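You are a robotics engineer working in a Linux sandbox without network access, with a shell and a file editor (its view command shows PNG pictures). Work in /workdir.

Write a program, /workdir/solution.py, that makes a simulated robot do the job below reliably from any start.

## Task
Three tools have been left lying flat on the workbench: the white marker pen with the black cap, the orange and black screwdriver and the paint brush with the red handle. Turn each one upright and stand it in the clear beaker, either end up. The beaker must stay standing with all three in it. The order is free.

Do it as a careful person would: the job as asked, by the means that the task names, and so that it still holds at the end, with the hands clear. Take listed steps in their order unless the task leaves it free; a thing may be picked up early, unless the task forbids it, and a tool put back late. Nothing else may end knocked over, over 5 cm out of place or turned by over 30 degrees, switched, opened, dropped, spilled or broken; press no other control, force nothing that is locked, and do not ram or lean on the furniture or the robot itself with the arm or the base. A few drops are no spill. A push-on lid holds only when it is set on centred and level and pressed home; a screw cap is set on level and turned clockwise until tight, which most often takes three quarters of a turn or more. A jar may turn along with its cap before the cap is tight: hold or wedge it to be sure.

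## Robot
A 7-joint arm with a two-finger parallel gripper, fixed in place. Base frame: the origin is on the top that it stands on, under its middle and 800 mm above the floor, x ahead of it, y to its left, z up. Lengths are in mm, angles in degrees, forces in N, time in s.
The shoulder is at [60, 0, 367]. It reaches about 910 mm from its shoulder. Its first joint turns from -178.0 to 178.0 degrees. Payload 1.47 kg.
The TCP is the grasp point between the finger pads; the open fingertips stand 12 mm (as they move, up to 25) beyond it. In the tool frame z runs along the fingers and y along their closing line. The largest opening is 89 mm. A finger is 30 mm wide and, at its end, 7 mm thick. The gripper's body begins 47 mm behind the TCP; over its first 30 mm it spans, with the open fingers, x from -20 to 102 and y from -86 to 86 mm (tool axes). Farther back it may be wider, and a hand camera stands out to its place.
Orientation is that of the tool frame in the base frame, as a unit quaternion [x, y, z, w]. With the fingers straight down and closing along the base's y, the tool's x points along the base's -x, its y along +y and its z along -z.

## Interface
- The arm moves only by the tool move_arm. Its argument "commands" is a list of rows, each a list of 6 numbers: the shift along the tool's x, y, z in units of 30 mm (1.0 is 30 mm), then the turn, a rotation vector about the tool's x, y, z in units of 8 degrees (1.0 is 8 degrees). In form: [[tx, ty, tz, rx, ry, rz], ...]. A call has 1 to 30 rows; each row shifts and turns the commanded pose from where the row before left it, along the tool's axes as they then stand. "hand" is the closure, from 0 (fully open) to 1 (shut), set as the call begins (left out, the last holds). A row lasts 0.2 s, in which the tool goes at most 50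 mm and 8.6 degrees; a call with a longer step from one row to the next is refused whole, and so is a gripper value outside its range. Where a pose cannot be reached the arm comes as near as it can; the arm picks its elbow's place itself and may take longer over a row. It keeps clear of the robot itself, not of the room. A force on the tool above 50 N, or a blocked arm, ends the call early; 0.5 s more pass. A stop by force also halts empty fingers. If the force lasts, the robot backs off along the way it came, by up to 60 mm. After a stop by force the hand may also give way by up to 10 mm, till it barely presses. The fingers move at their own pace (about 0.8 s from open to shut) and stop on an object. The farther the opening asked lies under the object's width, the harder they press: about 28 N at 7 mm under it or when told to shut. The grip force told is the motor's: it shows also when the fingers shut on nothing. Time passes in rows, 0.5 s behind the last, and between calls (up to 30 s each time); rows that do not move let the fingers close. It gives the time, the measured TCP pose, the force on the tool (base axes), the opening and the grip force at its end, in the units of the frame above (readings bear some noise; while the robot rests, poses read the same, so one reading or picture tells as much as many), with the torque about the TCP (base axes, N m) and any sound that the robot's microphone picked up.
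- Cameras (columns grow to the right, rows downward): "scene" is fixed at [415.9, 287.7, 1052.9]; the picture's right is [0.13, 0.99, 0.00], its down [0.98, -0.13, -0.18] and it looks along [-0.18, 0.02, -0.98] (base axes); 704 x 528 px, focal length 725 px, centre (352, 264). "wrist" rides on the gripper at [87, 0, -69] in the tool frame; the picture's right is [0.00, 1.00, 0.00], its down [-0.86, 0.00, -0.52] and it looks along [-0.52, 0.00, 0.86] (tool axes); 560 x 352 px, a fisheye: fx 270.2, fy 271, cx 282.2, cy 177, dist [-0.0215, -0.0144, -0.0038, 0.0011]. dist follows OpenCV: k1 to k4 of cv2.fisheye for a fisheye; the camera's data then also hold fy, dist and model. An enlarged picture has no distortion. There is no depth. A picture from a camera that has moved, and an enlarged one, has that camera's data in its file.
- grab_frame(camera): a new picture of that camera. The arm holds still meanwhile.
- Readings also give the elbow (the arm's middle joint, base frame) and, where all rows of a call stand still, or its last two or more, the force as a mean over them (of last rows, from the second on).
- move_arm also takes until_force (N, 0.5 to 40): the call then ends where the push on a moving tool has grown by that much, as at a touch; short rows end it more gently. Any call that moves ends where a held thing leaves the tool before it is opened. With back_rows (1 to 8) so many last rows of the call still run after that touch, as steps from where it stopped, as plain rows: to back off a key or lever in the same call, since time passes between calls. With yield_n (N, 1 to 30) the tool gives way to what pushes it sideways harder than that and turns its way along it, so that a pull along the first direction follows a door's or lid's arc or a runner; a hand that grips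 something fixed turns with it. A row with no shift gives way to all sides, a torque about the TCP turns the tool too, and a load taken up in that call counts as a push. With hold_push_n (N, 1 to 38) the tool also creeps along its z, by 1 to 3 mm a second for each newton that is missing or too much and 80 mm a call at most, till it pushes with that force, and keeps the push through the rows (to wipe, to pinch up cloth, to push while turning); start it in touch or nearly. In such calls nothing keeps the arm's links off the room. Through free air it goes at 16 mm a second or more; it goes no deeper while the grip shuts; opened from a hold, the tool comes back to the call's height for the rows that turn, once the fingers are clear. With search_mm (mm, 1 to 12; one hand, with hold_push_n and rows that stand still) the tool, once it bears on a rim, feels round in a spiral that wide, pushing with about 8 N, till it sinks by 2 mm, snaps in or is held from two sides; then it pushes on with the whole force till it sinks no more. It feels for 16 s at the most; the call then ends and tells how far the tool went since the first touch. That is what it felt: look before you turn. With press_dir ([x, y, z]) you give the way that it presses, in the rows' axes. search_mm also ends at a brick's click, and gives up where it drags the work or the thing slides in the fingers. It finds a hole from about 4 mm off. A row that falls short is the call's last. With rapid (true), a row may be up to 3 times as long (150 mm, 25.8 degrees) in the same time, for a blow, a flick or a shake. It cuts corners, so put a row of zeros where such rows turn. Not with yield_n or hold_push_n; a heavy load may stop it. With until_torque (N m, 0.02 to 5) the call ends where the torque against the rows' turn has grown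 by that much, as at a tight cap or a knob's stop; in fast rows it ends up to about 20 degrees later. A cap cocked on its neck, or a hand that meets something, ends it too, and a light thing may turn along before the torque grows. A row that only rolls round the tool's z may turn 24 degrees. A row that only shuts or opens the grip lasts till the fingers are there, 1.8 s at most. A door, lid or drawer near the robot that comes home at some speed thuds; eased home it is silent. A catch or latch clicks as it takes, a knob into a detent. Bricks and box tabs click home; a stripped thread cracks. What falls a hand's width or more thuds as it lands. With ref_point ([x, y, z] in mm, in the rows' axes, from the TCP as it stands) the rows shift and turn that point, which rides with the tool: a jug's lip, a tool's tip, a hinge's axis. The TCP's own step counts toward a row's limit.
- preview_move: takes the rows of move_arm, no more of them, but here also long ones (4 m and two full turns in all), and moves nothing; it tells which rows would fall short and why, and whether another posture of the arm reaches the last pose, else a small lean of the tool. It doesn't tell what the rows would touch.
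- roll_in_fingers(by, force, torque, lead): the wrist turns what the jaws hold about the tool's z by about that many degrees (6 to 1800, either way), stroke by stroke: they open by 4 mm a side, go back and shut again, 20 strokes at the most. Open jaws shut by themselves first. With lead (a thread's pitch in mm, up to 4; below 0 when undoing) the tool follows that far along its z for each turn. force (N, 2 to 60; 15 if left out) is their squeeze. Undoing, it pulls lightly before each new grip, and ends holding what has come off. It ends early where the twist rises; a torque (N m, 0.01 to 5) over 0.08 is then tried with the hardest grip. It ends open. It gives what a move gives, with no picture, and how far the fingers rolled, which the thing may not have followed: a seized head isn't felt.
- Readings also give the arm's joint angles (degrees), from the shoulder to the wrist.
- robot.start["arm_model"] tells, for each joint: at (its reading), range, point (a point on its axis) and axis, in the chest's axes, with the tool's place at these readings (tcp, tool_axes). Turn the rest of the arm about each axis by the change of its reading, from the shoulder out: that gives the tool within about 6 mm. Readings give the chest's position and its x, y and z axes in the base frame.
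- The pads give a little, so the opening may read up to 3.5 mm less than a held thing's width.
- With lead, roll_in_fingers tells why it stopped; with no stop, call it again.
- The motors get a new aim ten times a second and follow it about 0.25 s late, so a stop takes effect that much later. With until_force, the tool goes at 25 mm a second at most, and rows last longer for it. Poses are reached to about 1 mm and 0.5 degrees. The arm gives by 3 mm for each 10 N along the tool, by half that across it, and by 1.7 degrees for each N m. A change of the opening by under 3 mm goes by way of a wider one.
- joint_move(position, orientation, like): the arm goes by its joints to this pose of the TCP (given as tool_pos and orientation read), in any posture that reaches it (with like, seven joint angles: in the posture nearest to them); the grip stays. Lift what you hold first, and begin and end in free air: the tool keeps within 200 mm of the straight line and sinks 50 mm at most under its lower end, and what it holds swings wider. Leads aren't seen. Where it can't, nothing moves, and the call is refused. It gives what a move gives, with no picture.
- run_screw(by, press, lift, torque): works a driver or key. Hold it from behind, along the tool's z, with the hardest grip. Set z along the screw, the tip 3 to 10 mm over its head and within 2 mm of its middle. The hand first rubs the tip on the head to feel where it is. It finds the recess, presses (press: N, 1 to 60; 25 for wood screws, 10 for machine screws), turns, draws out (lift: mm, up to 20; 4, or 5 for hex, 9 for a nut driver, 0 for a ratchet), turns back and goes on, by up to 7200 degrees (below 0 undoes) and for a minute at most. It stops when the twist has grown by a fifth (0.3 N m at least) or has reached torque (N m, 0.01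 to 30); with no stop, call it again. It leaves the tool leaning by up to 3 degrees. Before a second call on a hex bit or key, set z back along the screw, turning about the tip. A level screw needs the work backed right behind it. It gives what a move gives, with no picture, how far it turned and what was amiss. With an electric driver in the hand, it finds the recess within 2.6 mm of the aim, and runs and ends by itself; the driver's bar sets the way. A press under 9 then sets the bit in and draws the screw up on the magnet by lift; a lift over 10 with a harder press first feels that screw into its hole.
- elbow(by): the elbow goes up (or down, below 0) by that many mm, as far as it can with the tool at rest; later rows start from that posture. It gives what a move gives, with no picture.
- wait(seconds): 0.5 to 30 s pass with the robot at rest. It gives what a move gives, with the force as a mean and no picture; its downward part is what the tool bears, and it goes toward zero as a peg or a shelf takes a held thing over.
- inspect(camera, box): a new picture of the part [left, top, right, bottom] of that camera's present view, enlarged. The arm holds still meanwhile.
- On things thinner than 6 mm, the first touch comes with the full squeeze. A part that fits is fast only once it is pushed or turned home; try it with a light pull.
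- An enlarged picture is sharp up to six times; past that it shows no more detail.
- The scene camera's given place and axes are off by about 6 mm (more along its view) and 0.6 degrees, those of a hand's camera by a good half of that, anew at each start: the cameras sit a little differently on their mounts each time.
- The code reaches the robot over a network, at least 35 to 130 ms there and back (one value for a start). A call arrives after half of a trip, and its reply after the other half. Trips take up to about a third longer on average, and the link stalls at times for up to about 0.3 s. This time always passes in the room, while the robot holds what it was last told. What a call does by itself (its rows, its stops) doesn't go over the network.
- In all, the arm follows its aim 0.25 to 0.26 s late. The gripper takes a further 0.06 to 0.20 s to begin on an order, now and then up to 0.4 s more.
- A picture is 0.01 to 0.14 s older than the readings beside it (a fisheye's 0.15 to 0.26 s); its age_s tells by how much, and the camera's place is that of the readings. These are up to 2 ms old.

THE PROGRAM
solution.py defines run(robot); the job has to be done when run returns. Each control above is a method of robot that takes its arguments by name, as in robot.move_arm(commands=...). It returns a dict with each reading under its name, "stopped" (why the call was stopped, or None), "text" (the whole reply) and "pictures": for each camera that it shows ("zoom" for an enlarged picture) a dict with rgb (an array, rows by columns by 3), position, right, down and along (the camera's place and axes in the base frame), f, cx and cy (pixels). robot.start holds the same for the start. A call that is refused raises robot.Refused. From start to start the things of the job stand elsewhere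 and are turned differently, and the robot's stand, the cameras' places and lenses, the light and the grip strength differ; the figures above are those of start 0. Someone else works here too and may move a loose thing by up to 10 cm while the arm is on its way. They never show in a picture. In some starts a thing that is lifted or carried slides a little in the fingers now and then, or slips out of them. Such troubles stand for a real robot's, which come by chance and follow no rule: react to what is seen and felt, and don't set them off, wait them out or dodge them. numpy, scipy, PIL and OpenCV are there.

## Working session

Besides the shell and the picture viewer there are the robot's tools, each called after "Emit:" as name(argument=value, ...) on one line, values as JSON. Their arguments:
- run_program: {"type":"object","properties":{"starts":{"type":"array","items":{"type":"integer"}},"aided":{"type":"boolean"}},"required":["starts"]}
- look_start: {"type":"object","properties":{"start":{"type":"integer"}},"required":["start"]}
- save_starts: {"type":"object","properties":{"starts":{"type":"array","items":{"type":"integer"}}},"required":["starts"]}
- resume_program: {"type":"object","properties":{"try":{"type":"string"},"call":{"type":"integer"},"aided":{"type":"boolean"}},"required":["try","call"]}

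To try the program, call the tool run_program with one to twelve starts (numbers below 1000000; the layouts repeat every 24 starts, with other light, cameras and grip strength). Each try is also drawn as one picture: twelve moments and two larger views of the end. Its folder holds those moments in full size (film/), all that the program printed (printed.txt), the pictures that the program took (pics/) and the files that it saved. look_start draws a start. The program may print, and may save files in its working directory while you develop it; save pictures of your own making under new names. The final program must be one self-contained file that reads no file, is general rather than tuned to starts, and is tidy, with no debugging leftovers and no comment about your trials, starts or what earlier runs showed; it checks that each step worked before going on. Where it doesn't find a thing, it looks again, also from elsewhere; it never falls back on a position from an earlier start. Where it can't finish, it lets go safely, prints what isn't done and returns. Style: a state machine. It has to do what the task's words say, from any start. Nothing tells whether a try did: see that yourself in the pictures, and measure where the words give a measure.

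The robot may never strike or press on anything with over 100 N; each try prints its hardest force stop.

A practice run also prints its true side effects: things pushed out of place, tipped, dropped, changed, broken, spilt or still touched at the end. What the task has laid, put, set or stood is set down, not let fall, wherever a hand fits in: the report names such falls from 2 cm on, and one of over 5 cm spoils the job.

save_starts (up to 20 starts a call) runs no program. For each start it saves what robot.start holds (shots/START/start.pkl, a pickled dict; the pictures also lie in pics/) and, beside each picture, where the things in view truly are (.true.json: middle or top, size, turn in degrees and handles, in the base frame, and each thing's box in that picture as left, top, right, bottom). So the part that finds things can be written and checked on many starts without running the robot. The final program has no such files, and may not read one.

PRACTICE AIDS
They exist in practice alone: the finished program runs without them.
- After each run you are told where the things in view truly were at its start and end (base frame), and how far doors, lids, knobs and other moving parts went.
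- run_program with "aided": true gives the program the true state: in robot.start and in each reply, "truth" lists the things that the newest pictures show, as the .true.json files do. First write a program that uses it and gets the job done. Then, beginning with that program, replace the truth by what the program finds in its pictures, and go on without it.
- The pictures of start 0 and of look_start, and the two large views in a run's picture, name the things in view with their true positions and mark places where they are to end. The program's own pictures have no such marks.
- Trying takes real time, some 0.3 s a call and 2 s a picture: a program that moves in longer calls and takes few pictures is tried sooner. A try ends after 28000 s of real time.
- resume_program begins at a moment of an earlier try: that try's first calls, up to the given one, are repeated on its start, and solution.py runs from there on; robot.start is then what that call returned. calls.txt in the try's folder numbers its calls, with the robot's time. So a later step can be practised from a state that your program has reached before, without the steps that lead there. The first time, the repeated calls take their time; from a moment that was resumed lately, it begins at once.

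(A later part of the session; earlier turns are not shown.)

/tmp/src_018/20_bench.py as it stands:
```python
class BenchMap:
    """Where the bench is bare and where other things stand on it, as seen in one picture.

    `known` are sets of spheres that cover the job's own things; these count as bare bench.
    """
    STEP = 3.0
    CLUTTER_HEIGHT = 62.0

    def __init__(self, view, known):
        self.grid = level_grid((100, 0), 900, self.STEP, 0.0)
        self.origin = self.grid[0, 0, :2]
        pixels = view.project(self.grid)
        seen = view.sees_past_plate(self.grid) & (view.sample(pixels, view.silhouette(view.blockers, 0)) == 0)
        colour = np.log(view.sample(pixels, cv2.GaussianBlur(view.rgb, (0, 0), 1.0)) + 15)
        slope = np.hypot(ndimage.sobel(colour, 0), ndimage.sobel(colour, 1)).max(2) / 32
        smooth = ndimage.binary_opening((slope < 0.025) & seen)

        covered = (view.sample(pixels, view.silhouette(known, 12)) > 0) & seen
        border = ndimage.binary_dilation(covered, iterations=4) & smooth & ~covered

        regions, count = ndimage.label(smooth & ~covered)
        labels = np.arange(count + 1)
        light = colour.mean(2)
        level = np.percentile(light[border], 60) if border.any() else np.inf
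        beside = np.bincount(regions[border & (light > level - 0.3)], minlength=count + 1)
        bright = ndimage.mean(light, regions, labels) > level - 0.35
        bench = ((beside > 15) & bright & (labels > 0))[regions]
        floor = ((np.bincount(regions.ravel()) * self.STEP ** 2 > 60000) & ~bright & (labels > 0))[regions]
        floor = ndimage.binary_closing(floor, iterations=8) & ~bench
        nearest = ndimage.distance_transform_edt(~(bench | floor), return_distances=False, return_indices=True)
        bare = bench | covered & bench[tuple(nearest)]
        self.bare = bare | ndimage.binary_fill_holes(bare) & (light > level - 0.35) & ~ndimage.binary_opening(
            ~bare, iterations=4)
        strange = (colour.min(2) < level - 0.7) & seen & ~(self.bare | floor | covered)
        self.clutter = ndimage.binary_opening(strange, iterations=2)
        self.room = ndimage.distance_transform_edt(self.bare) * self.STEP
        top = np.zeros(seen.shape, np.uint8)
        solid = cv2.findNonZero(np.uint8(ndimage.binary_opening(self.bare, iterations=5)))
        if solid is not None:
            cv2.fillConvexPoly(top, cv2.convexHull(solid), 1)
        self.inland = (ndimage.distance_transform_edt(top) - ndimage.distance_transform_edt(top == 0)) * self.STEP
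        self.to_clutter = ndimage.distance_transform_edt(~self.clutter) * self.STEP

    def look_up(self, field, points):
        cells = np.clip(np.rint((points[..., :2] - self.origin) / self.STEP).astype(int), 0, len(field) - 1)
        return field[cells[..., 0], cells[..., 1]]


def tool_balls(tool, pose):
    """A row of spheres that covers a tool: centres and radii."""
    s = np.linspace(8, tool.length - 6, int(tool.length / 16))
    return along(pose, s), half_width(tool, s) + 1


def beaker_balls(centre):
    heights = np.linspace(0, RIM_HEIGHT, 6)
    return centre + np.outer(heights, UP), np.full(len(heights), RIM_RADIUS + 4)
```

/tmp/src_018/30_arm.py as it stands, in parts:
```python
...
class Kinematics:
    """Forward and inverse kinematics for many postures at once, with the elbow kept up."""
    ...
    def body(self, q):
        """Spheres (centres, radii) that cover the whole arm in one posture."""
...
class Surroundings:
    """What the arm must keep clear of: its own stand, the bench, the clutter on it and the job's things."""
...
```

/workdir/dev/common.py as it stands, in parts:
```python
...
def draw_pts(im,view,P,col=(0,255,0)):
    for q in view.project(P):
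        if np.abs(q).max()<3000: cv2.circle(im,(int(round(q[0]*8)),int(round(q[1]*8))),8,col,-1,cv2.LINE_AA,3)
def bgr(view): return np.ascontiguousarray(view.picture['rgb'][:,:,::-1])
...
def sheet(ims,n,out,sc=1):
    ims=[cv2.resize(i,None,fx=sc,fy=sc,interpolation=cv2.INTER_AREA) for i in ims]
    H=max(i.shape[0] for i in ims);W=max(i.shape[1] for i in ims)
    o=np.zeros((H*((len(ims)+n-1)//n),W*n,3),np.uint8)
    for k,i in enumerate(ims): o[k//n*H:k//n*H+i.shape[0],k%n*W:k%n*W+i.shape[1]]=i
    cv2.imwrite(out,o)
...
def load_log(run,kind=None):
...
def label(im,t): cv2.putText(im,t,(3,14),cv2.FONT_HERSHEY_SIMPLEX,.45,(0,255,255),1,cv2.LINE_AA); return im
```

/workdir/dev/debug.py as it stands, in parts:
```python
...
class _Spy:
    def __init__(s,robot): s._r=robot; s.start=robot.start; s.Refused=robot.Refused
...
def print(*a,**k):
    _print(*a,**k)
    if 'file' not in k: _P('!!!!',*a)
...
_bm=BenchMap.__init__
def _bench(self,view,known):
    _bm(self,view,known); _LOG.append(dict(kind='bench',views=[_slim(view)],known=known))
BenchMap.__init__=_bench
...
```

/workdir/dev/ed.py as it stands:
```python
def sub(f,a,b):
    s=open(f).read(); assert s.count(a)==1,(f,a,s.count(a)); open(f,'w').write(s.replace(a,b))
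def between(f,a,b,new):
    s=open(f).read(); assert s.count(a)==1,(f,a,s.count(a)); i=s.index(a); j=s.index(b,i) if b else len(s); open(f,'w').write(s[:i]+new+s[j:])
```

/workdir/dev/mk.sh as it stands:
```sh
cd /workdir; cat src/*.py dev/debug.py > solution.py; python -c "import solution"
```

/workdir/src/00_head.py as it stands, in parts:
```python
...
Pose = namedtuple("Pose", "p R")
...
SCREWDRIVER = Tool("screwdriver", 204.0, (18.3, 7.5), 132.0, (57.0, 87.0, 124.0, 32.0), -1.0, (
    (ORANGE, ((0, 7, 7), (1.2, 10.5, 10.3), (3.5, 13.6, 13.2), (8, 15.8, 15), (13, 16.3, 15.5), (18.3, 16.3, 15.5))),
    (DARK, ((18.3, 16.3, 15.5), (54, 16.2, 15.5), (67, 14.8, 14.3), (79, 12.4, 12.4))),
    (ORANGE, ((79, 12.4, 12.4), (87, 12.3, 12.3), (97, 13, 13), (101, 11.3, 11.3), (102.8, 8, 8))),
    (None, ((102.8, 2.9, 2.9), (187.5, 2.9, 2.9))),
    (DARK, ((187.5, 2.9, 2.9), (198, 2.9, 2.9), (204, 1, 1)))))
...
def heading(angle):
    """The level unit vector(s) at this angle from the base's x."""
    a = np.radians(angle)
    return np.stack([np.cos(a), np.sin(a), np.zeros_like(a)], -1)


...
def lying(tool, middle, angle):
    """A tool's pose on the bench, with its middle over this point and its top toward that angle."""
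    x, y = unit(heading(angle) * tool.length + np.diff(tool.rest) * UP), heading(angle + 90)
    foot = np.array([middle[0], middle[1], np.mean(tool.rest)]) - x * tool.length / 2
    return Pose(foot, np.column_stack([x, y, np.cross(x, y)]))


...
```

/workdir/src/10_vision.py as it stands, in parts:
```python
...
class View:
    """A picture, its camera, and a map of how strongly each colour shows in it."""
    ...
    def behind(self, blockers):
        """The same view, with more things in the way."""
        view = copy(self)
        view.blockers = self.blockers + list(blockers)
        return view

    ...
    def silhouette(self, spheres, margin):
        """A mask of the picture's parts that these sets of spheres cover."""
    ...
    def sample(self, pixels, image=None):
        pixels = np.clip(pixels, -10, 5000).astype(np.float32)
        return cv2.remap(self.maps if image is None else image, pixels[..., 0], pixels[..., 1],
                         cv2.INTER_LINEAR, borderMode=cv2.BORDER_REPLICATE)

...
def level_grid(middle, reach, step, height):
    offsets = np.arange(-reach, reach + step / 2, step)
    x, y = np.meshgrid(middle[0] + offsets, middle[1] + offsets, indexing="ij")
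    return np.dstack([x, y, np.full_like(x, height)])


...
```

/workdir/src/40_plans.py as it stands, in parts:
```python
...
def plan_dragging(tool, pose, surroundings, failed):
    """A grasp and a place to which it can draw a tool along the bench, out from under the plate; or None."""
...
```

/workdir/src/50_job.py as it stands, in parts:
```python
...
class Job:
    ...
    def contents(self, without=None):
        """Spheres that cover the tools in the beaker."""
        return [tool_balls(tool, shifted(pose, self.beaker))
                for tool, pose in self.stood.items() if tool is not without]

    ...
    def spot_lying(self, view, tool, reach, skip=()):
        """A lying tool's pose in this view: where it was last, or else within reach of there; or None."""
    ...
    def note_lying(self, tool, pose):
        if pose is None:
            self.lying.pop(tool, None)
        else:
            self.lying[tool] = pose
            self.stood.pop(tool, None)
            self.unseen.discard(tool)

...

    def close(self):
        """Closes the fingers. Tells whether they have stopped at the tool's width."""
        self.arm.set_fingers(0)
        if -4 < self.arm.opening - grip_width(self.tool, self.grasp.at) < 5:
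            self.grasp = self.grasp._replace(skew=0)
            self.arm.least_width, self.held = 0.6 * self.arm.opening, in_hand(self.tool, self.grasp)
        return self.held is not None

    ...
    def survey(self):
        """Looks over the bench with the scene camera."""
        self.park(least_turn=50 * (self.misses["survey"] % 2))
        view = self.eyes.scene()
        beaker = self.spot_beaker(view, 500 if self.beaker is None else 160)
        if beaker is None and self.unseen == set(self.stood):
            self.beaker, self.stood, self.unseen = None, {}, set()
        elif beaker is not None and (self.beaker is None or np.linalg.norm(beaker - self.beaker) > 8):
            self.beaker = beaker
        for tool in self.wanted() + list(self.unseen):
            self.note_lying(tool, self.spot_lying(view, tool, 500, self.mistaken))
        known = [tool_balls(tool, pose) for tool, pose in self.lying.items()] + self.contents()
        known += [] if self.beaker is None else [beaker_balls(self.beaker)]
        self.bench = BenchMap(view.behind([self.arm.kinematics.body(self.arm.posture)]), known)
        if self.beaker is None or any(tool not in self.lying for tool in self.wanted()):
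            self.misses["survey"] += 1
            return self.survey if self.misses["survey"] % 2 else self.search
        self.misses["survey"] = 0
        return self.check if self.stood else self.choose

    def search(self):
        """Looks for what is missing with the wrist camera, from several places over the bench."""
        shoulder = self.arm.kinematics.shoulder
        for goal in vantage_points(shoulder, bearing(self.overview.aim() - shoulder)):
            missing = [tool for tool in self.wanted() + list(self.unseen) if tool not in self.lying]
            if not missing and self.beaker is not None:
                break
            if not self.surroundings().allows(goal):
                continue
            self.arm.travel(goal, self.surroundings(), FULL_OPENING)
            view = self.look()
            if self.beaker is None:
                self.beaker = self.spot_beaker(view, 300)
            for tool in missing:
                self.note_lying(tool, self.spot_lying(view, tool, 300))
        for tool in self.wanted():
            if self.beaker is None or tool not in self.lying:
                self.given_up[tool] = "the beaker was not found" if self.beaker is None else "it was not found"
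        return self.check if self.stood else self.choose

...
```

Emit:
run_program(starts=[1320,1332,1335,1336], aided=true)

```text
start 1320: the program ran to its end; ended at 488 s after 284 calls; force stops 0; side effects: none; picture: runs/021_start1320/film.png
truly, at the start (base frame, mm): marker pen middle [459.0, 376.0, 8.0], turned -135.0 degrees; lab beaker middle [295.0, 404.0, 48.0], turned 62.0 degrees; cross screwdriver middle [187.0, 233.0, 15.0], turned -83.0 degrees; grease brush middle [459.0, 531.0, 8.0], turned -42.0 degrees; housing lid middle [495.0, 212.0, 56.0], turned -132.0 degrees; clip jaw middle [355.0, 87.0, 13.0], turned to -0.0 degrees (shut 0.0, open 20.0); clip jaw middle [432.0, 93.0, 13.0], turned to -0.0 degrees (shut 0.0, open 20.0); mounting clip middle [361.0, 99.0, 10.0], turned -115.0 degrees; mounting clip middle [445.0, 92.0, 10.0], turned 175.0 degrees; housing lid middle [576.0, 138.0, 56.0], turned -140.0 degrees; spacer middle [343.0, 11.0, 8.0], turned -95.0 degrees; clip jaw middle [428.0, 6.0, 13.0], turned to -0.0 degrees (shut 0.0, open 20.0); mounting clip middle [421.0, 18.0, 10.0], turned -60.0 degrees; module housing middle [498.0, 216.0, 26.0], turned -132.0 degrees; spacer middle [258.0, -25.0, 8.0], turned -135.0 degrees; module housing middle [580.0, 142.0, 26.0], turned -140.0 degrees
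truly, at the end (base frame, mm): marker pen middle [459.0, 376.0, 8.0], turned -135.0 degrees; lab beaker middle [295.0, 404.0, 48.0], turned 62.0 degrees; cross screwdriver middle [257.0, 243.0, 15.0], turned -22.0 degrees; grease brush middle [459.0, 531.0, 8.0], turned -42.0 degrees; clip jaw middle [428.0, 6.0, 13.0], turned to -0.0 degrees (shut 0.0, open 20.0); clip jaw middle [432.0, 93.0, 13.0], turned to -0.0 degrees (shut 0.0, open 20.0); mounting clip middle [421.0, 18.0, 10.0], turned -60.0 degrees; housing lid middle [576.0, 138.0, 56.0], turned -140.0 degrees; clip jaw middle [355.0, 87.0, 13.0], turned to -0.0 degrees (shut 0.0, open 20.0); mounting clip middle [445.0, 92.0, 10.0], turned 175.0 degrees; housing lid middle [495.0, 212.0, 56.0], turned -132.0 degrees; spacer middle [343.0, 11.0, 8.0], turned -95.0 degrees; mounting clip middle [361.0, 99.0, 10.0], turned -115.0 degrees; spacer tray middle [523.0, -42.0, 7.0], turned -131.0 degrees; spacer middle [541.0, -57.0, 13.0], turned -15.0 degrees; spacer middle [510.0, -92.0, 13.0], turned 25.0 degrees
truly, parts that move: clip jaw turns from 0 (shut) to 20 (open) degrees: -0 at the start, -0 to -0 on the way, -0 at the end; clip jaw turns from 0 (shut) to 20 (open) degrees: -0 at the start, -0 to -0 on the way, -0 at the end; clip jaw turns from 0 (shut) to 20 (open) degrees: -0 at the start, -0 to -0 on the way, -0 at the end; parts scale tare button slides from 0 (shut) to 2 (open) mm: -0 at the start, -0 to -0 on the way, -0 at the end
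PRELUDE balls under 6 [131.  222.6] 81
  cannot bring
PRELUDE balls under 5 [143.7 225.3] -107
RECOVERED after 17 calls
PRELUDE balls under 8 [120.1 186.5] -84
RECOVERED after 20 calls
PRELUDE balls under 6 [121.1 222.3] 81
  cannot bring
PRELUDE balls under 4 [177.8 194.3] -177
  cannot bring
PRELUDE balls under 5 [151.9 208.6] 55
  cannot bring
PRELUDE balls under 4 [157.9 172.7] 149
RECOVERED after 18 calls
PRELUDE balls under 3 [166.6 192.8] -21
RECOVERED after 18 calls
{'survey': 15, 'choose': 5, 'calibrate': 1, 'approach': 13, 'grip': 12, 'lay_down': 4, 'let_go': 12, 'drag': 8} 284 calls

start 1332: the program ran to its end; ended at 610 s after 364 calls; force stops 0; side effects: none; picture: runs/021_start1332/film.png
truly, at the start (base frame, mm): marker pen middle [459.0, 376.0, 8.0], turned -135.0 degrees; lab beaker middle [304.0, 146.0, 48.0], turned 26.0 degrees; cross screwdriver middle [212.0, 267.0, 15.0], turned 69.0 degrees; grease brush middle [554.0, 538.0, 8.0], turned -175.0 degrees
truly, at the end (base frame, mm): marker pen middle [459.0, 376.0, 8.0], turned -135.0 degrees; lab beaker middle [304.0, 146.0, 48.0], turned 26.0 degrees; cross screwdriver middle [202.0, 336.0, 15.0], turned 33.0 degrees; grease brush middle [554.0, 538.0, 8.0], turned -175.0 degrees
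truly, parts that move: clip jaw turns from 0 (shut) to 20 (open) degrees: -0 at the start, -0 to -0 on the way, -0 at the end; clip jaw turns from 0 (shut) to 20 (open) degrees: -0 at the start, -0 to -0 on the way, -0 at the end; clip jaw turns from 0 (shut) to 20 (open) degrees: -0 at the start, -0 to -0 on the way, -0 at the end
PRELUDE balls under 5 [132.1 234.9] 77
The screwdriver has slipped out of the fingers.
RECOVERED after 26 calls
PRELUDE balls under 5 [126.5 238.5] 89
RECOVERED after 24 calls
PRELUDE balls under 4 [123.7 249.9] 95
RECOVERED after 19 calls
PRELUDE balls under 3 [177.7 240.1] 35
The screwdriver has slipped out of the fingers.
RECOVERED after 19 calls
{'survey': 21, 'choose': 6, 'calibrate': 1, 'approach': 17, 'grip': 16, 'after_drop': 2, 'after_block': 2, 'lay_down': 4, 'let_go': 14, 'drag': 9, 'search': 2} 364 calls

start 1335: the program ran to its end; ended at 484 s after 275 calls; force stops 0; side effects: none; picture: runs/021_start1335/film.png
truly, at the start (base frame, mm): marker pen middle [459.0, 376.0, 8.0], turned -135.0 degrees; lab beaker middle [288.0, 419.0, 48.0], turned -122.0 degrees; cross screwdriver middle [223.0, 243.0, 15.0], turned -35.0 degrees; grease brush middle [537.0, 516.0, 8.0], turned -82.0 degrees; housing lid middle [495.0, 212.0, 56.0], turned -132.0 degrees; marker cap middle [497.0, 339.0, 8.0], turned -135.0 degrees; module housing middle [498.0, 216.0, 26.0], turned -132.0 degrees; mounting clip middle [361.0, 99.0, 10.0], turned -115.0 degrees
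truly, at the end (base frame, mm): marker pen middle [459.0, 376.0, 8.0], turned -135.0 degrees; lab beaker middle [288.0, 419.0, 48.0], turned -122.0 degrees; cross screwdriver middle [242.0, 191.0, 15.0], turned 70.0 degrees; grease brush middle [537.0, 516.0, 8.0], turned -82.0 degrees; housing lid middle [495.0, 212.0, 56.0], turned -132.0 degrees; clip jaw middle [432.0, 93.0, 13.0], turned to -0.0 degrees (shut 0.0, open 20.0); housing lid middle [576.0, 138.0, 56.0], turned -140.0 degrees; clip jaw middle [355.0, 87.0, 13.0], turned to -0.0 degrees (shut 0.0, open 20.0); mounting clip middle [361.0, 99.0, 10.0], turned -115.0 degrees; mounting clip middle [445.0, 92.0, 10.0], turned 175.0 degrees; module housing middle [498.0, 216.0, 26.0], turned -132.0 degrees; clip jaw middle [428.0, 6.0, 13.0], turned to -0.0 degrees (shut 0.0, open 20.0); mounting clip middle [421.0, 18.0, 10.0], turned -60.0 degrees; spacer middle [343.0, 11.0, 8.0], turned -95.0 degrees; module housing middle [580.0, 142.0, 26.0], turned -140.0 degrees; spacer middle [258.0, -25.0, 8.0], turned -135.0 degrees
truly, parts that move: clip jaw turns from 0 (shut) to 20 (open) degrees: -0 at the start, -0 to -0 on the way, -0 at the end; clip jaw turns from 0 (shut) to 20 (open) degrees: -0 at the start, -0 to -0 on the way, -0 at the end; clip jaw turns from 0 (shut) to 20 (open) degrees: -0 at the start, -0 to -0 on the way, -0 at the end; parts scale tare button slides from 0 (shut) to 2 (open) mm: -0 at the start, -0 to -0 on the way, -0 at the end
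PRELUDE balls under 5 [161.5 193.7] 177
RECOVERED after 19 calls
PRELUDE balls under 5 [139.2 243.2] -93
RECOVERED after 19 calls
PRELUDE balls under 6 [146.7 198.3] -145
RECOVERED after 19 calls
PRELUDE balls under 3 [134.4 263. ] 71
RECOVERED after 18 calls
{'survey': 14, 'choose': 5, 'calibrate': 1, 'approach': 12, 'grip': 12, 'lay_down': 4, 'let_go': 12, 'drag': 8} 275 calls

start 1336: the program ran to its end; ended at 159 s after 86 calls; force stops 0; side effects: none; picture: runs/021_start1336/film.png
truly, at the start (base frame, mm): marker pen middle [459.0, 376.0, 8.0], turned -135.0 degrees; lab beaker middle [327.0, 433.0, 48.0], turned 79.0 degrees; cross screwdriver middle [196.0, 211.0, 15.0], turned 69.0 degrees; grease brush middle [478.0, 533.0, 8.0], turned 168.0 degrees; housing lid middle [495.0, 212.0, 56.0], turned -132.0 degrees; marker cap middle [497.0, 339.0, 8.0], turned -135.0 degrees; module housing middle [498.0, 216.0, 26.0], turned -132.0 degrees; housing lid middle [576.0, 138.0, 56.0], turned -140.0 degrees; test card middle [608.0, 332.0, 0.0], turned -131.0 degrees; clip jaw middle [432.0, 93.0, 13.0], turned to -0.0 degrees (shut 0.0, open 20.0); mounting clip middle [361.0, 99.0, 10.0], turned -115.0 degrees; module housing middle [580.0, 142.0, 26.0], turned -140.0 degrees; mounting clip middle [445.0, 92.0, 10.0], turned 175.0 degrees; clip jaw middle [355.0, 87.0, 13.0], turned to -0.0 degrees (shut 0.0, open 20.0); parts scale tare button middle [671.0, 446.0, 19.0], slid to -0.0 (shut 0.0, open 2.0); rubber stamp middle [711.0, 265.0, 39.0], turned -125.0 degrees
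truly, at the end (base frame, mm): marker pen middle [459.0, 376.0, 8.0], turned -135.0 degrees; lab beaker middle [327.0, 433.0, 48.0], turned 79.0 degrees; cross screwdriver middle [138.0, 239.0, 15.0], turned 79.0 degrees; grease brush middle [478.0, 533.0, 8.0], turned 168.0 degrees; housing lid middle [495.0, 212.0, 56.0], turned -132.0 degrees; marker cap middle [497.0, 339.0, 8.0], turned -135.0 degrees; module housing middle [498.0, 216.0, 26.0], turned -132.0 degrees; mounting clip middle [361.0, 99.0, 10.0], turned -115.0 degrees; clip jaw middle [355.0, 87.0, 13.0], turned to -0.0 degrees (shut 0.0, open 20.0); housing lid middle [576.0, 138.0, 56.0], turned -140.0 degrees; test card middle [608.0, 332.0, 0.0], turned -131.0 degrees; module housing middle [580.0, 142.0, 26.0], turned -140.0 degrees
truly, parts that move: clip jaw turns from 0 (shut) to 20 (open) degrees: -0 at the start, -0 to -0 on the way, -0 at the end; clip jaw turns from 0 (shut) to 20 (open) degrees: -0 at the start, -0 to -0 on the way, -0 at the end; parts scale tare button slides from 0 (shut) to 2 (open) mm: -0 at the start, -0 to -0 on the way, -0 at the end; clip jaw turns from 0 (shut) to 20 (open) degrees: -0 at the start, -0 to -0 on the way, -0 at the end; clip jaw turns from 0 (shut) to 20 (open) degrees: -0 at the start, -0 to -0 on the way, -0 at the end
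PRELUDE balls under 5 [136.5 240.8] 79
RECOVER: NO PLAN
{'survey': 6, 'choose': 3, 'calibrate': 1, 'approach': 3, 'grip': 3, 'drag': 2, 'let_go': 3, 'lay_down': 1, 'search': 1} 86 calls
```

```bash
cd /workdir && for s in 1320 1332 1335 1336; do echo "--- $s"; awk '/PRELUDE done/{on=1} /== drag/{if(on)print; on=0} on' runs/021_start$s/trace.txt | grep -v "beaker\|lying marker\|lying paint\|== grip\|== choose" | cut -c1-150; grep "no plan" runs/021_start$s/trace.txt; done
```

```text
--- 1320
      PRELUDE done
      lying screwdriver (array([175.8, 322.3]), -108) q 0.83/6 last 0.20 err [ 1.9  0.5 -2.1] tilt -3.0 (true 22)
      lying screwdriver (array([176.1, 321.8]), -108) q 0.71/8 last 0.14 err [ 2.8 -0.2 -2. ] tilt -3.0 (true 22)
      lying screwdriver (array([175.5, 321.7]), -107) q 0.68/8 last 0.45 err [ 3.6 -0.8 -2.3] tilt -2.9 (true 22)
  121 #71 == survey screwdriver 
      lying screwdriver (array([175.5, 321.5]), -108) q 0.84/7 last 0.16 err [ 1.2 -0.2 -2.3] tilt -3.0 (true 22)
  124 #73 == approach screwdriver ((57.0, -25, 0, False, 0), 'DRAG')
      lying screwdriver (array([175.7, 322. ]), -108) q 0.86/1 last 0.86 err [ 1.7  0.2 -2.2] tilt -3.0 (true 22)
      lying screwdriver None q 0.37/9 last 0.03 
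  142 #82 == drag screwdriver 
      PRELUDE done
      lying screwdriver (array([113.1, 286.7]), -85) q 0.69/8 last 0.04 err [ 2.3  0.1 -2. ] tilt -3.0 (true 22)
      lying screwdriver (array([110.1, 285.2]), -82) q 0.68/8 last 0.49 err [ 4.8 -0.8 -2.1] tilt -3.0 (true 22)
      lying screwdriver None q 0.54/8 last 0.06 
  220 #134 == survey screwdriver 
      lying screwdriver (array([111.1, 285.6]), -84) q 0.97/7 last 0.15 err [ 3.6 -0.6 -2.1] tilt -3.0 (true 22)
  224 #136 == approach screwdriver ((32.0, -25, 0, False, 0), 'DRAG')
      lying screwdriver (array([111.2, 286.5]), -85) q 0.76/1 last 0.76 err [ 1.8  0.1 -2. ] tilt -3.0 (true 22)
      lying screwdriver None q 0.31/9 last 0.12 
  245 #148 == drag screwdriver 
      PRELUDE done
      lying screwdriver (array([244.1, 120.9]), 148) q 0.72/8 last 0.08 err [ 1.3  2.3 -1.9] tilt -3.0 (true 22)
      lying screwdriver (array([244.1, 120.1]), 148) q 0.69/8 last 0.68 err [ 0.8  0.8 -2.2] tilt -3.0 (true 22)
      lying screwdriver (array([245.2, 121.7]), 150) q 0.67/8 last 0.18 err [-0.  -0.9 -1.9] tilt -3.0 (true 22)
  333 #200 == survey screwdriver 
      lying screwdriver (array([244.1, 122.2]), 150) q 0.87/8 last 0.14 err [-0.4  0.9 -2.2] tilt -3.0 (true 22)
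  337 #202 == approach screwdriver ((57.0, 25, 14, True, 0), 'DRAG')
      lying screwdriver (array([244.6, 121.5]), 150) q 0.95/1 last 0.95 err [ 0.  -0.  -2.1] tilt -3.0 (true 22)
      lying screwdriver (array([244.5, 121.5]), 150) q 0.84/1 last 0.84 err [ 0.   0.1 -2.1] tilt -3.0 (true 22)
  357 #212 == drag screwdriver 
      PRELUDE done
      lying screwdriver (array([ 72.3, 233.7]), -22) q 0.83/8 last 0.13 err [ 2.8  2.5 -2.2] tilt -3.0 (true 22)
      lying screwdriver (array([ 72.5, 233. ]), -21) q 0.78/8 last 0.11 err [ 3.2  2.  -1.9] tilt -3.0 (true 22)
      lying screwdriver (array([ 76.2, 232.6]), -22) q 0.66/8 last 0.24 err [ 6.3  0.1 -1.6] tilt -3.0 (true 22)
  449 #266 == survey screwdriver 
      lying screwdriver (array([ 72.5, 233.6]), -22) q 0.75/7 last 0.15 err [ 2.6  1.2 -2.3] tilt -3.0 (true 22)
  454 #269 == approach screwdriver ((124.0, 38, -14, False, 0), 'DRAG')
      lying screwdriver (array([ 72.4, 233.2]), -22) q 0.81/1 last 0.81 err [ 2.6  1.  -2.3] tilt -3.0 (true 22)
      lying screwdriver (array([ 72.2, 233.6]), -22) q 0.95/1 last 0.95 err [ 2.4  1.6 -2.3] tilt -3.0 (true 22)
  475 #278 == drag screwdriver 
--- 1332
      PRELUDE done
      lying screwdriver (array([105.5, 137. ]), 76) q 0.71/8 last 0.13 err [ 0.1  2.6 -1.8] tilt -3.0 (true 0)
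      lying screwdriver (array([106.4, 135.6]), 75) q 0.73/8 last 0.33 err [ 2.3  0.9 -2. ] tilt -3.0 (true 0)
      lying screwdriver (array([108.6, 135. ]), 75) q 0.66/8 last 0.40 err [ 4.6  0.3 -2.5] tilt -3.0 (true 0)
  151 #91 == survey screwdriver 
      lying screwdriver None q 0.19/4 last 0.17 
  157 #93 == survey screwdriver 
      lying screwdriver None q 0.20/4 last 0.16 
  168 #96 == search screwdriver 
      lying screwdriver (array([104.7, 134.9]), 75) q 0.77/8 last 0.23 err [ 0.   0.4 -2.1] tilt -3.0 (true 0)
  176 #99 == approach screwdriver ((124.0, -25, 0, True, 0), 'DRAG')
      lying screwdriver (array([105.2, 135.8]), 76) q 0.72/1 last 0.72 err [ 0.1  1.4 -2.1] tilt -3.0 (true 0)
      lying screwdriver (array([107.3, 138.3]), 76) q 0.60/9 last 0.60 err [ 1.   4.1 -2.3] tilt -3.0 (true 0)
  193 #111 == drag screwdriver 
      PRELUDE done
      lying screwdriver None q 0.29/8 last 0.08 
      lying screwdriver (array([127.9, 133.7]), 89) q 0.73/8 last 0.04 err [ 0.8  1.5 -2.1] tilt -3.0 (true 22)
      lying screwdriver None q 0.46/8 last 0.46 
  273 #163 == survey screwdriver 
      lying screwdriver None q 0.19/4 last 0.17 
  278 #165 == survey screwdriver 
      lying screwdriver None q 0.20/4 last 0.20 
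  288 #167 == search screwdriver 
      lying screwdriver (array([126.6, 134.9]), 89) q 0.83/8 last 0.05 err [-1.   2.7 -2.1] tilt -3.0 (true 22)
  298 #170 == approach screwdriver ((124.0, -25, 0, True, 0), 'DRAG')
      lying screwdriver (array([127.5, 133.6]), 90) q 0.63/1 last 0.63 err [-1.   1.5 -2.1] tilt -3.0 (true 22)
      lying screwdriver None q 0.41/9 last 0.31 
  315 #181 == drag screwdriver 
      PRELUDE done
      lying screwdriver None q 0.55/8 last 0.06 
      lying screwdriver (array([136.9, 145.4]), 95) q 0.74/8 last 0.17 err [ 1.3  0.8 -2.1] tilt -3.0 (true 22)
      lying screwdriver None q 0.59/8 last 0.10 
  392 #231 == survey screwdriver 
      lying screwdriver (array([136.4, 143.4]), 97) q 0.91/6 last 0.19 err [-1.8 -1.5 -2.2] tilt -3.0 (true 22)
  398 #233 == approach screwdriver ((124.0, -25, 0, True, 0), 'DRAG')
      lying screwdriver (array([136.8, 146.4]), 96) q 0.68/9 last 0.18 err [-0.6  1.6 -1.8] tilt -3.0 (true 22)
      lying screwdriver (array([138.3, 148.7]), 98) q 0.46/9 last 0.15 err [-1.7  3.6 -1.9] tilt -3.0 (true 22)
  420 #244 == drag screwdriver 
      PRELUDE done
      lying screwdriver (array([ 90.5, 180.7]), 35) q 0.77/7 last 0.55 err [-0.1  2.7 -2.2] tilt -3.0 (true 22)
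      lying screwdriver (array([ 91.8, 181.1]), 34) q 0.76/8 last 0.04 err [ 1.5  2.7 -2. ] tilt -3.0 (true 22)
      lying screwdriver (array([ 92.5, 180.6]), 33) q 0.77/8 last 0.19 err [ 3.4  0.5 -1.9] tilt -3.0 (true 22)
  576 #345 == survey screwdriver 
      lying screwdriver (array([ 89.9, 177.5]), 35) q 0.91/8 last 0.19 err [-0.8 -0.3 -2.1] tilt -3.0 (true 22)
  580 #347 == approach screwdriver ((87.0, -25, 0, True, 0), 'DRAG')
      lying screwdriver (array([ 91.1, 180.3]), 34) q 0.69/1 last 0.69 err [ 0.7  2.1 -2.2] tilt -3.0 (true 22)
      lying screwdriver None q 0.44/9 last 0.16 
  600 #358 == drag screwdriver 
--- 1335
      PRELUDE done
      lying screwdriver (array([262.8, 188.9]), 177) q 0.76/8 last 0.06 err [-0.9  2.5 -2.2] tilt -2.9 (true 0)
      lying screwdriver (array([263.4, 191.4]), 178) q 0.89/8 last 0.12 err [-0.5  2.3 -1.7] tilt -3.0 (true 0)
      lying screwdriver (array([263.2, 189.6]), 178) q 0.76/8 last 0.11 err [-0.6  1.2 -1.9] tilt -3.0 (true 0)
  119 #64 == survey screwdriver 
      lying screwdriver (array([263.5, 188.4]), 178) q 0.91/8 last 0.13 err [-0.2  0.6 -2.2] tilt -3.0 (true 0)
  122 #66 == approach screwdriver ((57.0, -25, 0, False, 0), 'DRAG')
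      lying screwdriver (array([263. , 189.3]), 178) q 0.87/1 last 0.87 err [-0.7  1.  -2.2] tilt -3.0 (true 0)
      lying screwdriver None q 0.42/8 last 0.25 
  141 #77 == drag screwdriver 
      PRELUDE done
      lying screwdriver (array([143.5, 344.9]), -94) q 0.85/4 last 0.05 err [-1.4  0.3 -2. ] tilt -3.0 (true 0)
      lying screwdriver (array([139.8, 345.1]), -91) q 0.67/8 last 0.67 err [ 0.2  0.2 -2.5] tilt -3.0 (true 0)
      lying screwdriver None q 0.51/8 last 0.10 
  231 #129 == survey screwdriver 
      lying screwdriver (array([142.9, 343.4]), -94) q 0.88/8 last 0.15 err [-1.5 -1.3 -2.2] tilt -3.0 (true 0)
  235 #131 == approach screwdriver ((57.0, 25, -14, True, 0), 'DRAG')
      lying screwdriver (array([143.2, 344.7]), -94) q 0.93/1 last 0.93 err [-1.5  0.  -2.2] tilt -3.0 (true 0)
      lying screwdriver (array([143.1, 344.9]), -94) q 0.89/1 last 0.89 err [-1.4  0.3 -2.2] tilt -3.0 (true 0)
  256 #142 == drag screwdriver 
      PRELUDE done
      lying screwdriver (array([229.6, 259.6]), -146) q 0.72/8 last 0.69 err [-2.   2.9 -1.7] tilt -3.0 (true 0)
      lying screwdriver (array([230.7, 258.6]), -145) q 0.89/8 last 0.57 err [-0.6  1.3 -1.8] tilt -3.0 (true 0)
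      lying screwdriver (array([231.2, 258.6]), -145) q 0.67/8 last 0.25 err [-0.2  1.5 -1.8] tilt -3.0 (true 0)
  339 #194 == survey screwdriver 
      lying screwdriver (array([230., 258.]), -145) q 0.91/8 last 0.18 err [-0.8  0.  -2.2] tilt -3.0 (true 0)
  343 #196 == approach screwdriver ((57.0, -25, 0, False, 0), 'DRAG')
      lying screwdriver (array([230.5, 258.9]), -145) q 0.88/1 last 0.88 err [-0.7  1.5 -2.2] tilt -3.0 (true 0)
      lying screwdriver None q 0.55/9 last 0.20 
  364 #207 == drag screwdriver 
      PRELUDE done
      lying screwdriver (array([ 96.1, 166.7]), 70) q 0.73/8 last 0.24 err [ 0.3  2.  -1.8] tilt -3.0 (true 0)
      lying screwdriver (array([ 97.9, 164.8]), 69) q 0.70/8 last 0.11 err [ 2.4  0.1 -1.9] tilt -3.0 (true 0)
      lying screwdriver (array([ 97.5, 166.1]), 69) q 0.71/8 last 0.33 err [ 2.8  1.1 -2.3] tilt -3.0 (true 0)
  449 #257 == survey screwdriver 
      lying screwdriver (array([ 96.3, 164. ]), 70) q 0.76/8 last 0.25 err [-0.  -0.5 -2.2] tilt -3.0 (true 0)
  453 #259 == approach screwdriver ((124.0, -25, 0, True, 0), 'DRAG')
      lying screwdriver (array([ 95.7, 165.9]), 69) q 0.73/1 last 0.73 err [ 0.1  1.1 -2.2] tilt -3.0 (true 0)
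      lying screwdriver (array([ 94.9, 170.7]), 69) q 0.53/9 last 0.25 err [ 0.5  5.5 -2.5] tilt -3.0 (true 0)
  473 #269 == drag screwdriver 
--- 1336
      PRELUDE done
      lying screwdriver (array([118.9, 138.8]), 80) q 0.74/6 last 0.21 err [-0.6  2.  -1.8] tilt -3.0 (true 22)
      lying screwdriver (array([119.2, 136.6]), 79) q 0.70/8 last 0.19 err [ 0.7 -0.4 -1.9] tilt -3.0 (true 22)
      lying screwdriver (array([121.1, 137.1]), 80) q 0.68/8 last 0.28 err [ 1.8  0.2 -2.3] tilt -3.0 (true 22)
  136 #78 == survey screwdriver 
      lying screwdriver None q 0.20/5 last 0.20 
  139 #80 == survey screwdriver 
      lying screwdriver None q 0.20/5 last 0.20 
  150 #83 == search screwdriver 
      lying screwdriver (array([118.7, 136.6]), 80) q 0.72/8 last 0.12 err [-0.4 -0.3 -2. ] tilt -3.0 (true 22)
```

```bash
cd /workdir && cat > dev/t_1336.py <<'E'
exec(open('/workdir/dev/common.py').read())
start=pickle.load(open('shots/0/start.pkl','rb')); K=Kinematics(start)
L=load_log('runs/021_start1336','bench'); e=L[-1]; v=e['views'][0]
T=SCREWDRIVER; pose=lying(T,np.array([118.7,136.6,0])+102*heading(80.),80.)
ims=[]
for name,known in (('as run',e['known']),('tool known',e['known']+[tool_balls(T,pose)])):
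    M=BenchMap(v,known); S=Surroundings(K,M,np.array([327.,433,0]),e['known'][:2])
    print(name,plan_dragging(T,pose,S,[]) is not None,'clutter distance',M.look_up(M.to_clutter,tool_balls(T,pose)[0]))
    im=bgr(v); draw_pts(im,v,M.grid[M.clutter],(0,0,255)); ims.append(label(im,name))
sheet(ims,2,'dev/t.png')
E
python dev/t_1336.py
```

```text
as run False clutter distance [188.9  178.19 168.24 161.47 154.43 149.31 147.12 145.99 147.12 150.27 155.36 161.55]
tool known False clutter distance [188.9  178.19 168.24 161.47 154.43 149.31 147.12 145.99 147.12 150.27 155.36 161.55]
```

View /workdir/dev/t.png

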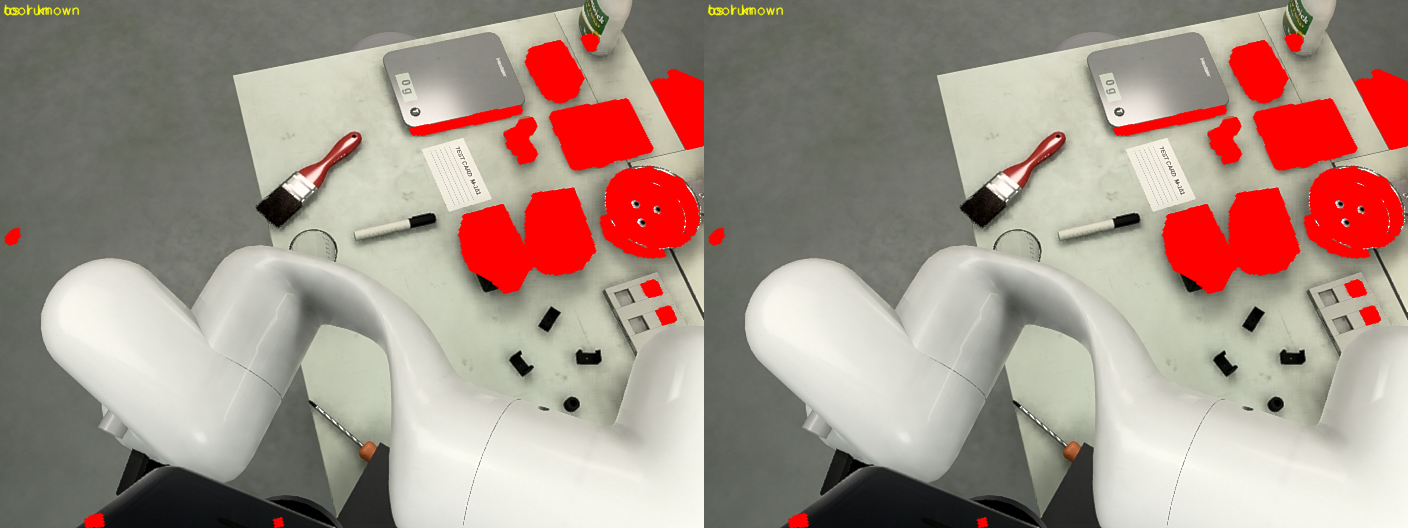

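```bash
cd /workdir && python - <<'E'
exec(open('dev/ed.py').read())
f='src/20_bench.py'
sub(f,'''    """Where the bench is bare and where other things stand on it, as seen in one picture.

    `known` are sets of spheres that cover the job's own things; these count as bare bench.
    """''','''    """Where the bench is bare and where other things stand on it, as seen in a picture.

    `known` are sets of spheres that cover the job's own things; these count as bare bench.
    What the picture does not show is taken over from an `earlier` map.
    """''')
sub(f,'''    def __init__(self, view, known):
        self.grid''','''    def __init__(self, view, known, earlier=None):
        self.view, self.grid''')
sub(f,"self.view, self.grid = level_grid((100, 0), 900, self.STEP, 0.0)","self.view, self.grid = view, level_grid((100, 0), 900, self.STEP, 0.0)")
sub(f,'''        covered = (view.sample(pixels, view.silhouette(known, 12)) > 0) & seen
''','''        own = view.sample(pixels, view.silhouette(known, 12)) > 0
        covered = own & seen
''')
sub(f,'''        self.clutter = ndimage.binary_opening(strange, iterations=2)
''','''        self.clutter = ndimage.binary_opening(strange, iterations=2)
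        if earlier is not None and np.allclose(earlier.view.camera.p, view.camera.p):
            self.bare |= earlier.bare & (smooth & (light > level - 0.35) | ~seen)
            self.clutter |= earlier.clutter & ~seen & ~own

''')
f='src/50_job.py'
sub(f,'''        known = [tool_balls(tool, pose) for tool, pose in self.lying.items()] + self.contents()
        known += [] if self.beaker is None else [beaker_balls(self.beaker)]
        self.bench = BenchMap(view.behind([self.arm.kinematics.body(self.arm.posture)]), known)
''','''        self.map_bench(view.behind([self.arm.kinematics.body(self.arm.posture)]))
''')
sub(f,'''    def close(self):''','''    def map_bench(self, view):
        known = [tool_balls(tool, pose) for tool, pose in self.lying.items()] + self.contents()
        known += [] if self.beaker is None else [beaker_balls(self.beaker)]
        self.bench = BenchMap(view, known, self.bench)

    def close(self):''')
sub(f,'''                self.note_lying(tool, self.spot_lying(view, tool, 300))
''','''                self.note_lying(tool, self.spot_lying(view, tool, 300))
        self.map_bench(self.bench.view)
''')
sub('dev/debug.py','''def _bench(self,view,known):
    _bm(self,view,known);''','''def _bench(self,view,known,earlier=None):
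    _bm(self,view,known,earlier);''')
E
cat > dev/t_1336.py <<'E'
exec(open('/workdir/dev/common.py').read())
start=pickle.load(open('shots/0/start.pkl','rb')); K=Kinematics(start)
L=load_log('runs/021_start1336','bench'); M=None
T=SCREWDRIVER; pose=lying(T,np.array([118.7,136.6,0])+102*heading(80.),80.)
ims=[]
for e in L:
    v=e['views'][0]; M=BenchMap(v,e['known'],M)
    im=bgr(v); ov=im.copy(); draw_pts(ov,v,M.grid[M.bare],(0,200,0)); draw_pts(ov,v,M.grid[M.clutter],(0,0,255)); ims.append(cv2.addWeighted(im,.6,ov,.4,0))
M=BenchMap(v,e['known']+[tool_balls(T,pose)],M); S=Surroundings(K,M,np.array([327.,433,0]),e['known'][:2])
print(plan_dragging(T,pose,S,[]))
sheet(ims,3,'dev/t.png',.8)
E
python dev/t_1336.py
```

```text
None
```

View /workdir/dev/t.png

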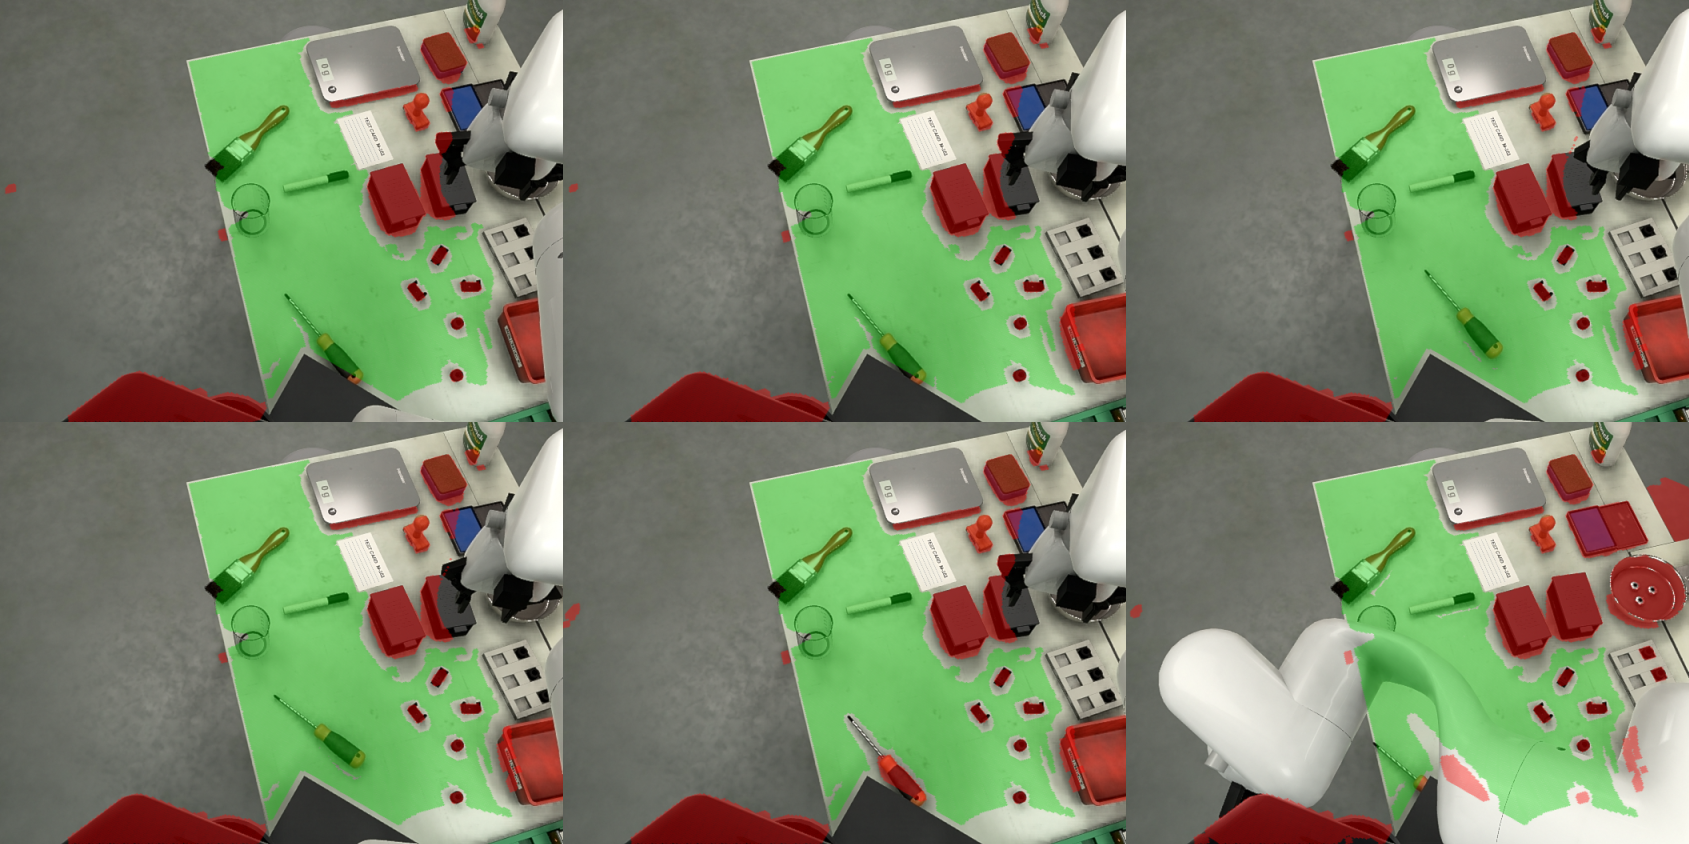

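```bash
cd /workdir && python - <<'E'
exec(open('dev/ed.py').read())
between('dev/common.py','def load_log','def true_of','''def load_log(run,kind=None):
    out=[]; fs=[j[:-5]+'.png' for j in sorted(glob.glob(f'{run}/pics/*.json')) if '/000_' not in j and 'true' not in j and '_wrist' not in j]
    calls=[int(l.split()[0]) for l in open(f'{run}/calls.txt') if l.split()[-1] in ('inspect','grab_frame')]
    assert len(calls)==len(fs),(len(calls),len(fs)); idx=dict(zip(calls,fs))
    for e in pickle.load(open(f'{run}/log.pkl','rb')):
        if kind and e['kind']!=kind: continue
        vs=[]
        for d in e['views']:
            f=idx[d['picture']['n']]
            p=dict(d['picture']); p['rgb']=cv2.imread(f)[:,:,::-1]; v=View(p); v.camera=Pose(*d['camera']); v.blockers=d.get('blockers',[]); v.file=f; vs.append(v)
        e['views']=vs; e['run']=run; out.append(e)
    return out
''')
E
python dev/t_1336.py
```

```text
(Grasp(at=124.0, lean=-25, roll=0, flipped=True, skew=0), Pose(p=array([223.72, 136.74,  18.29]), R=array([[ 0.17, -0.98,  0.01],
       [ 0.98,  0.17,  0.05],
       [-0.05,  0.  ,  1.  ]])))
```

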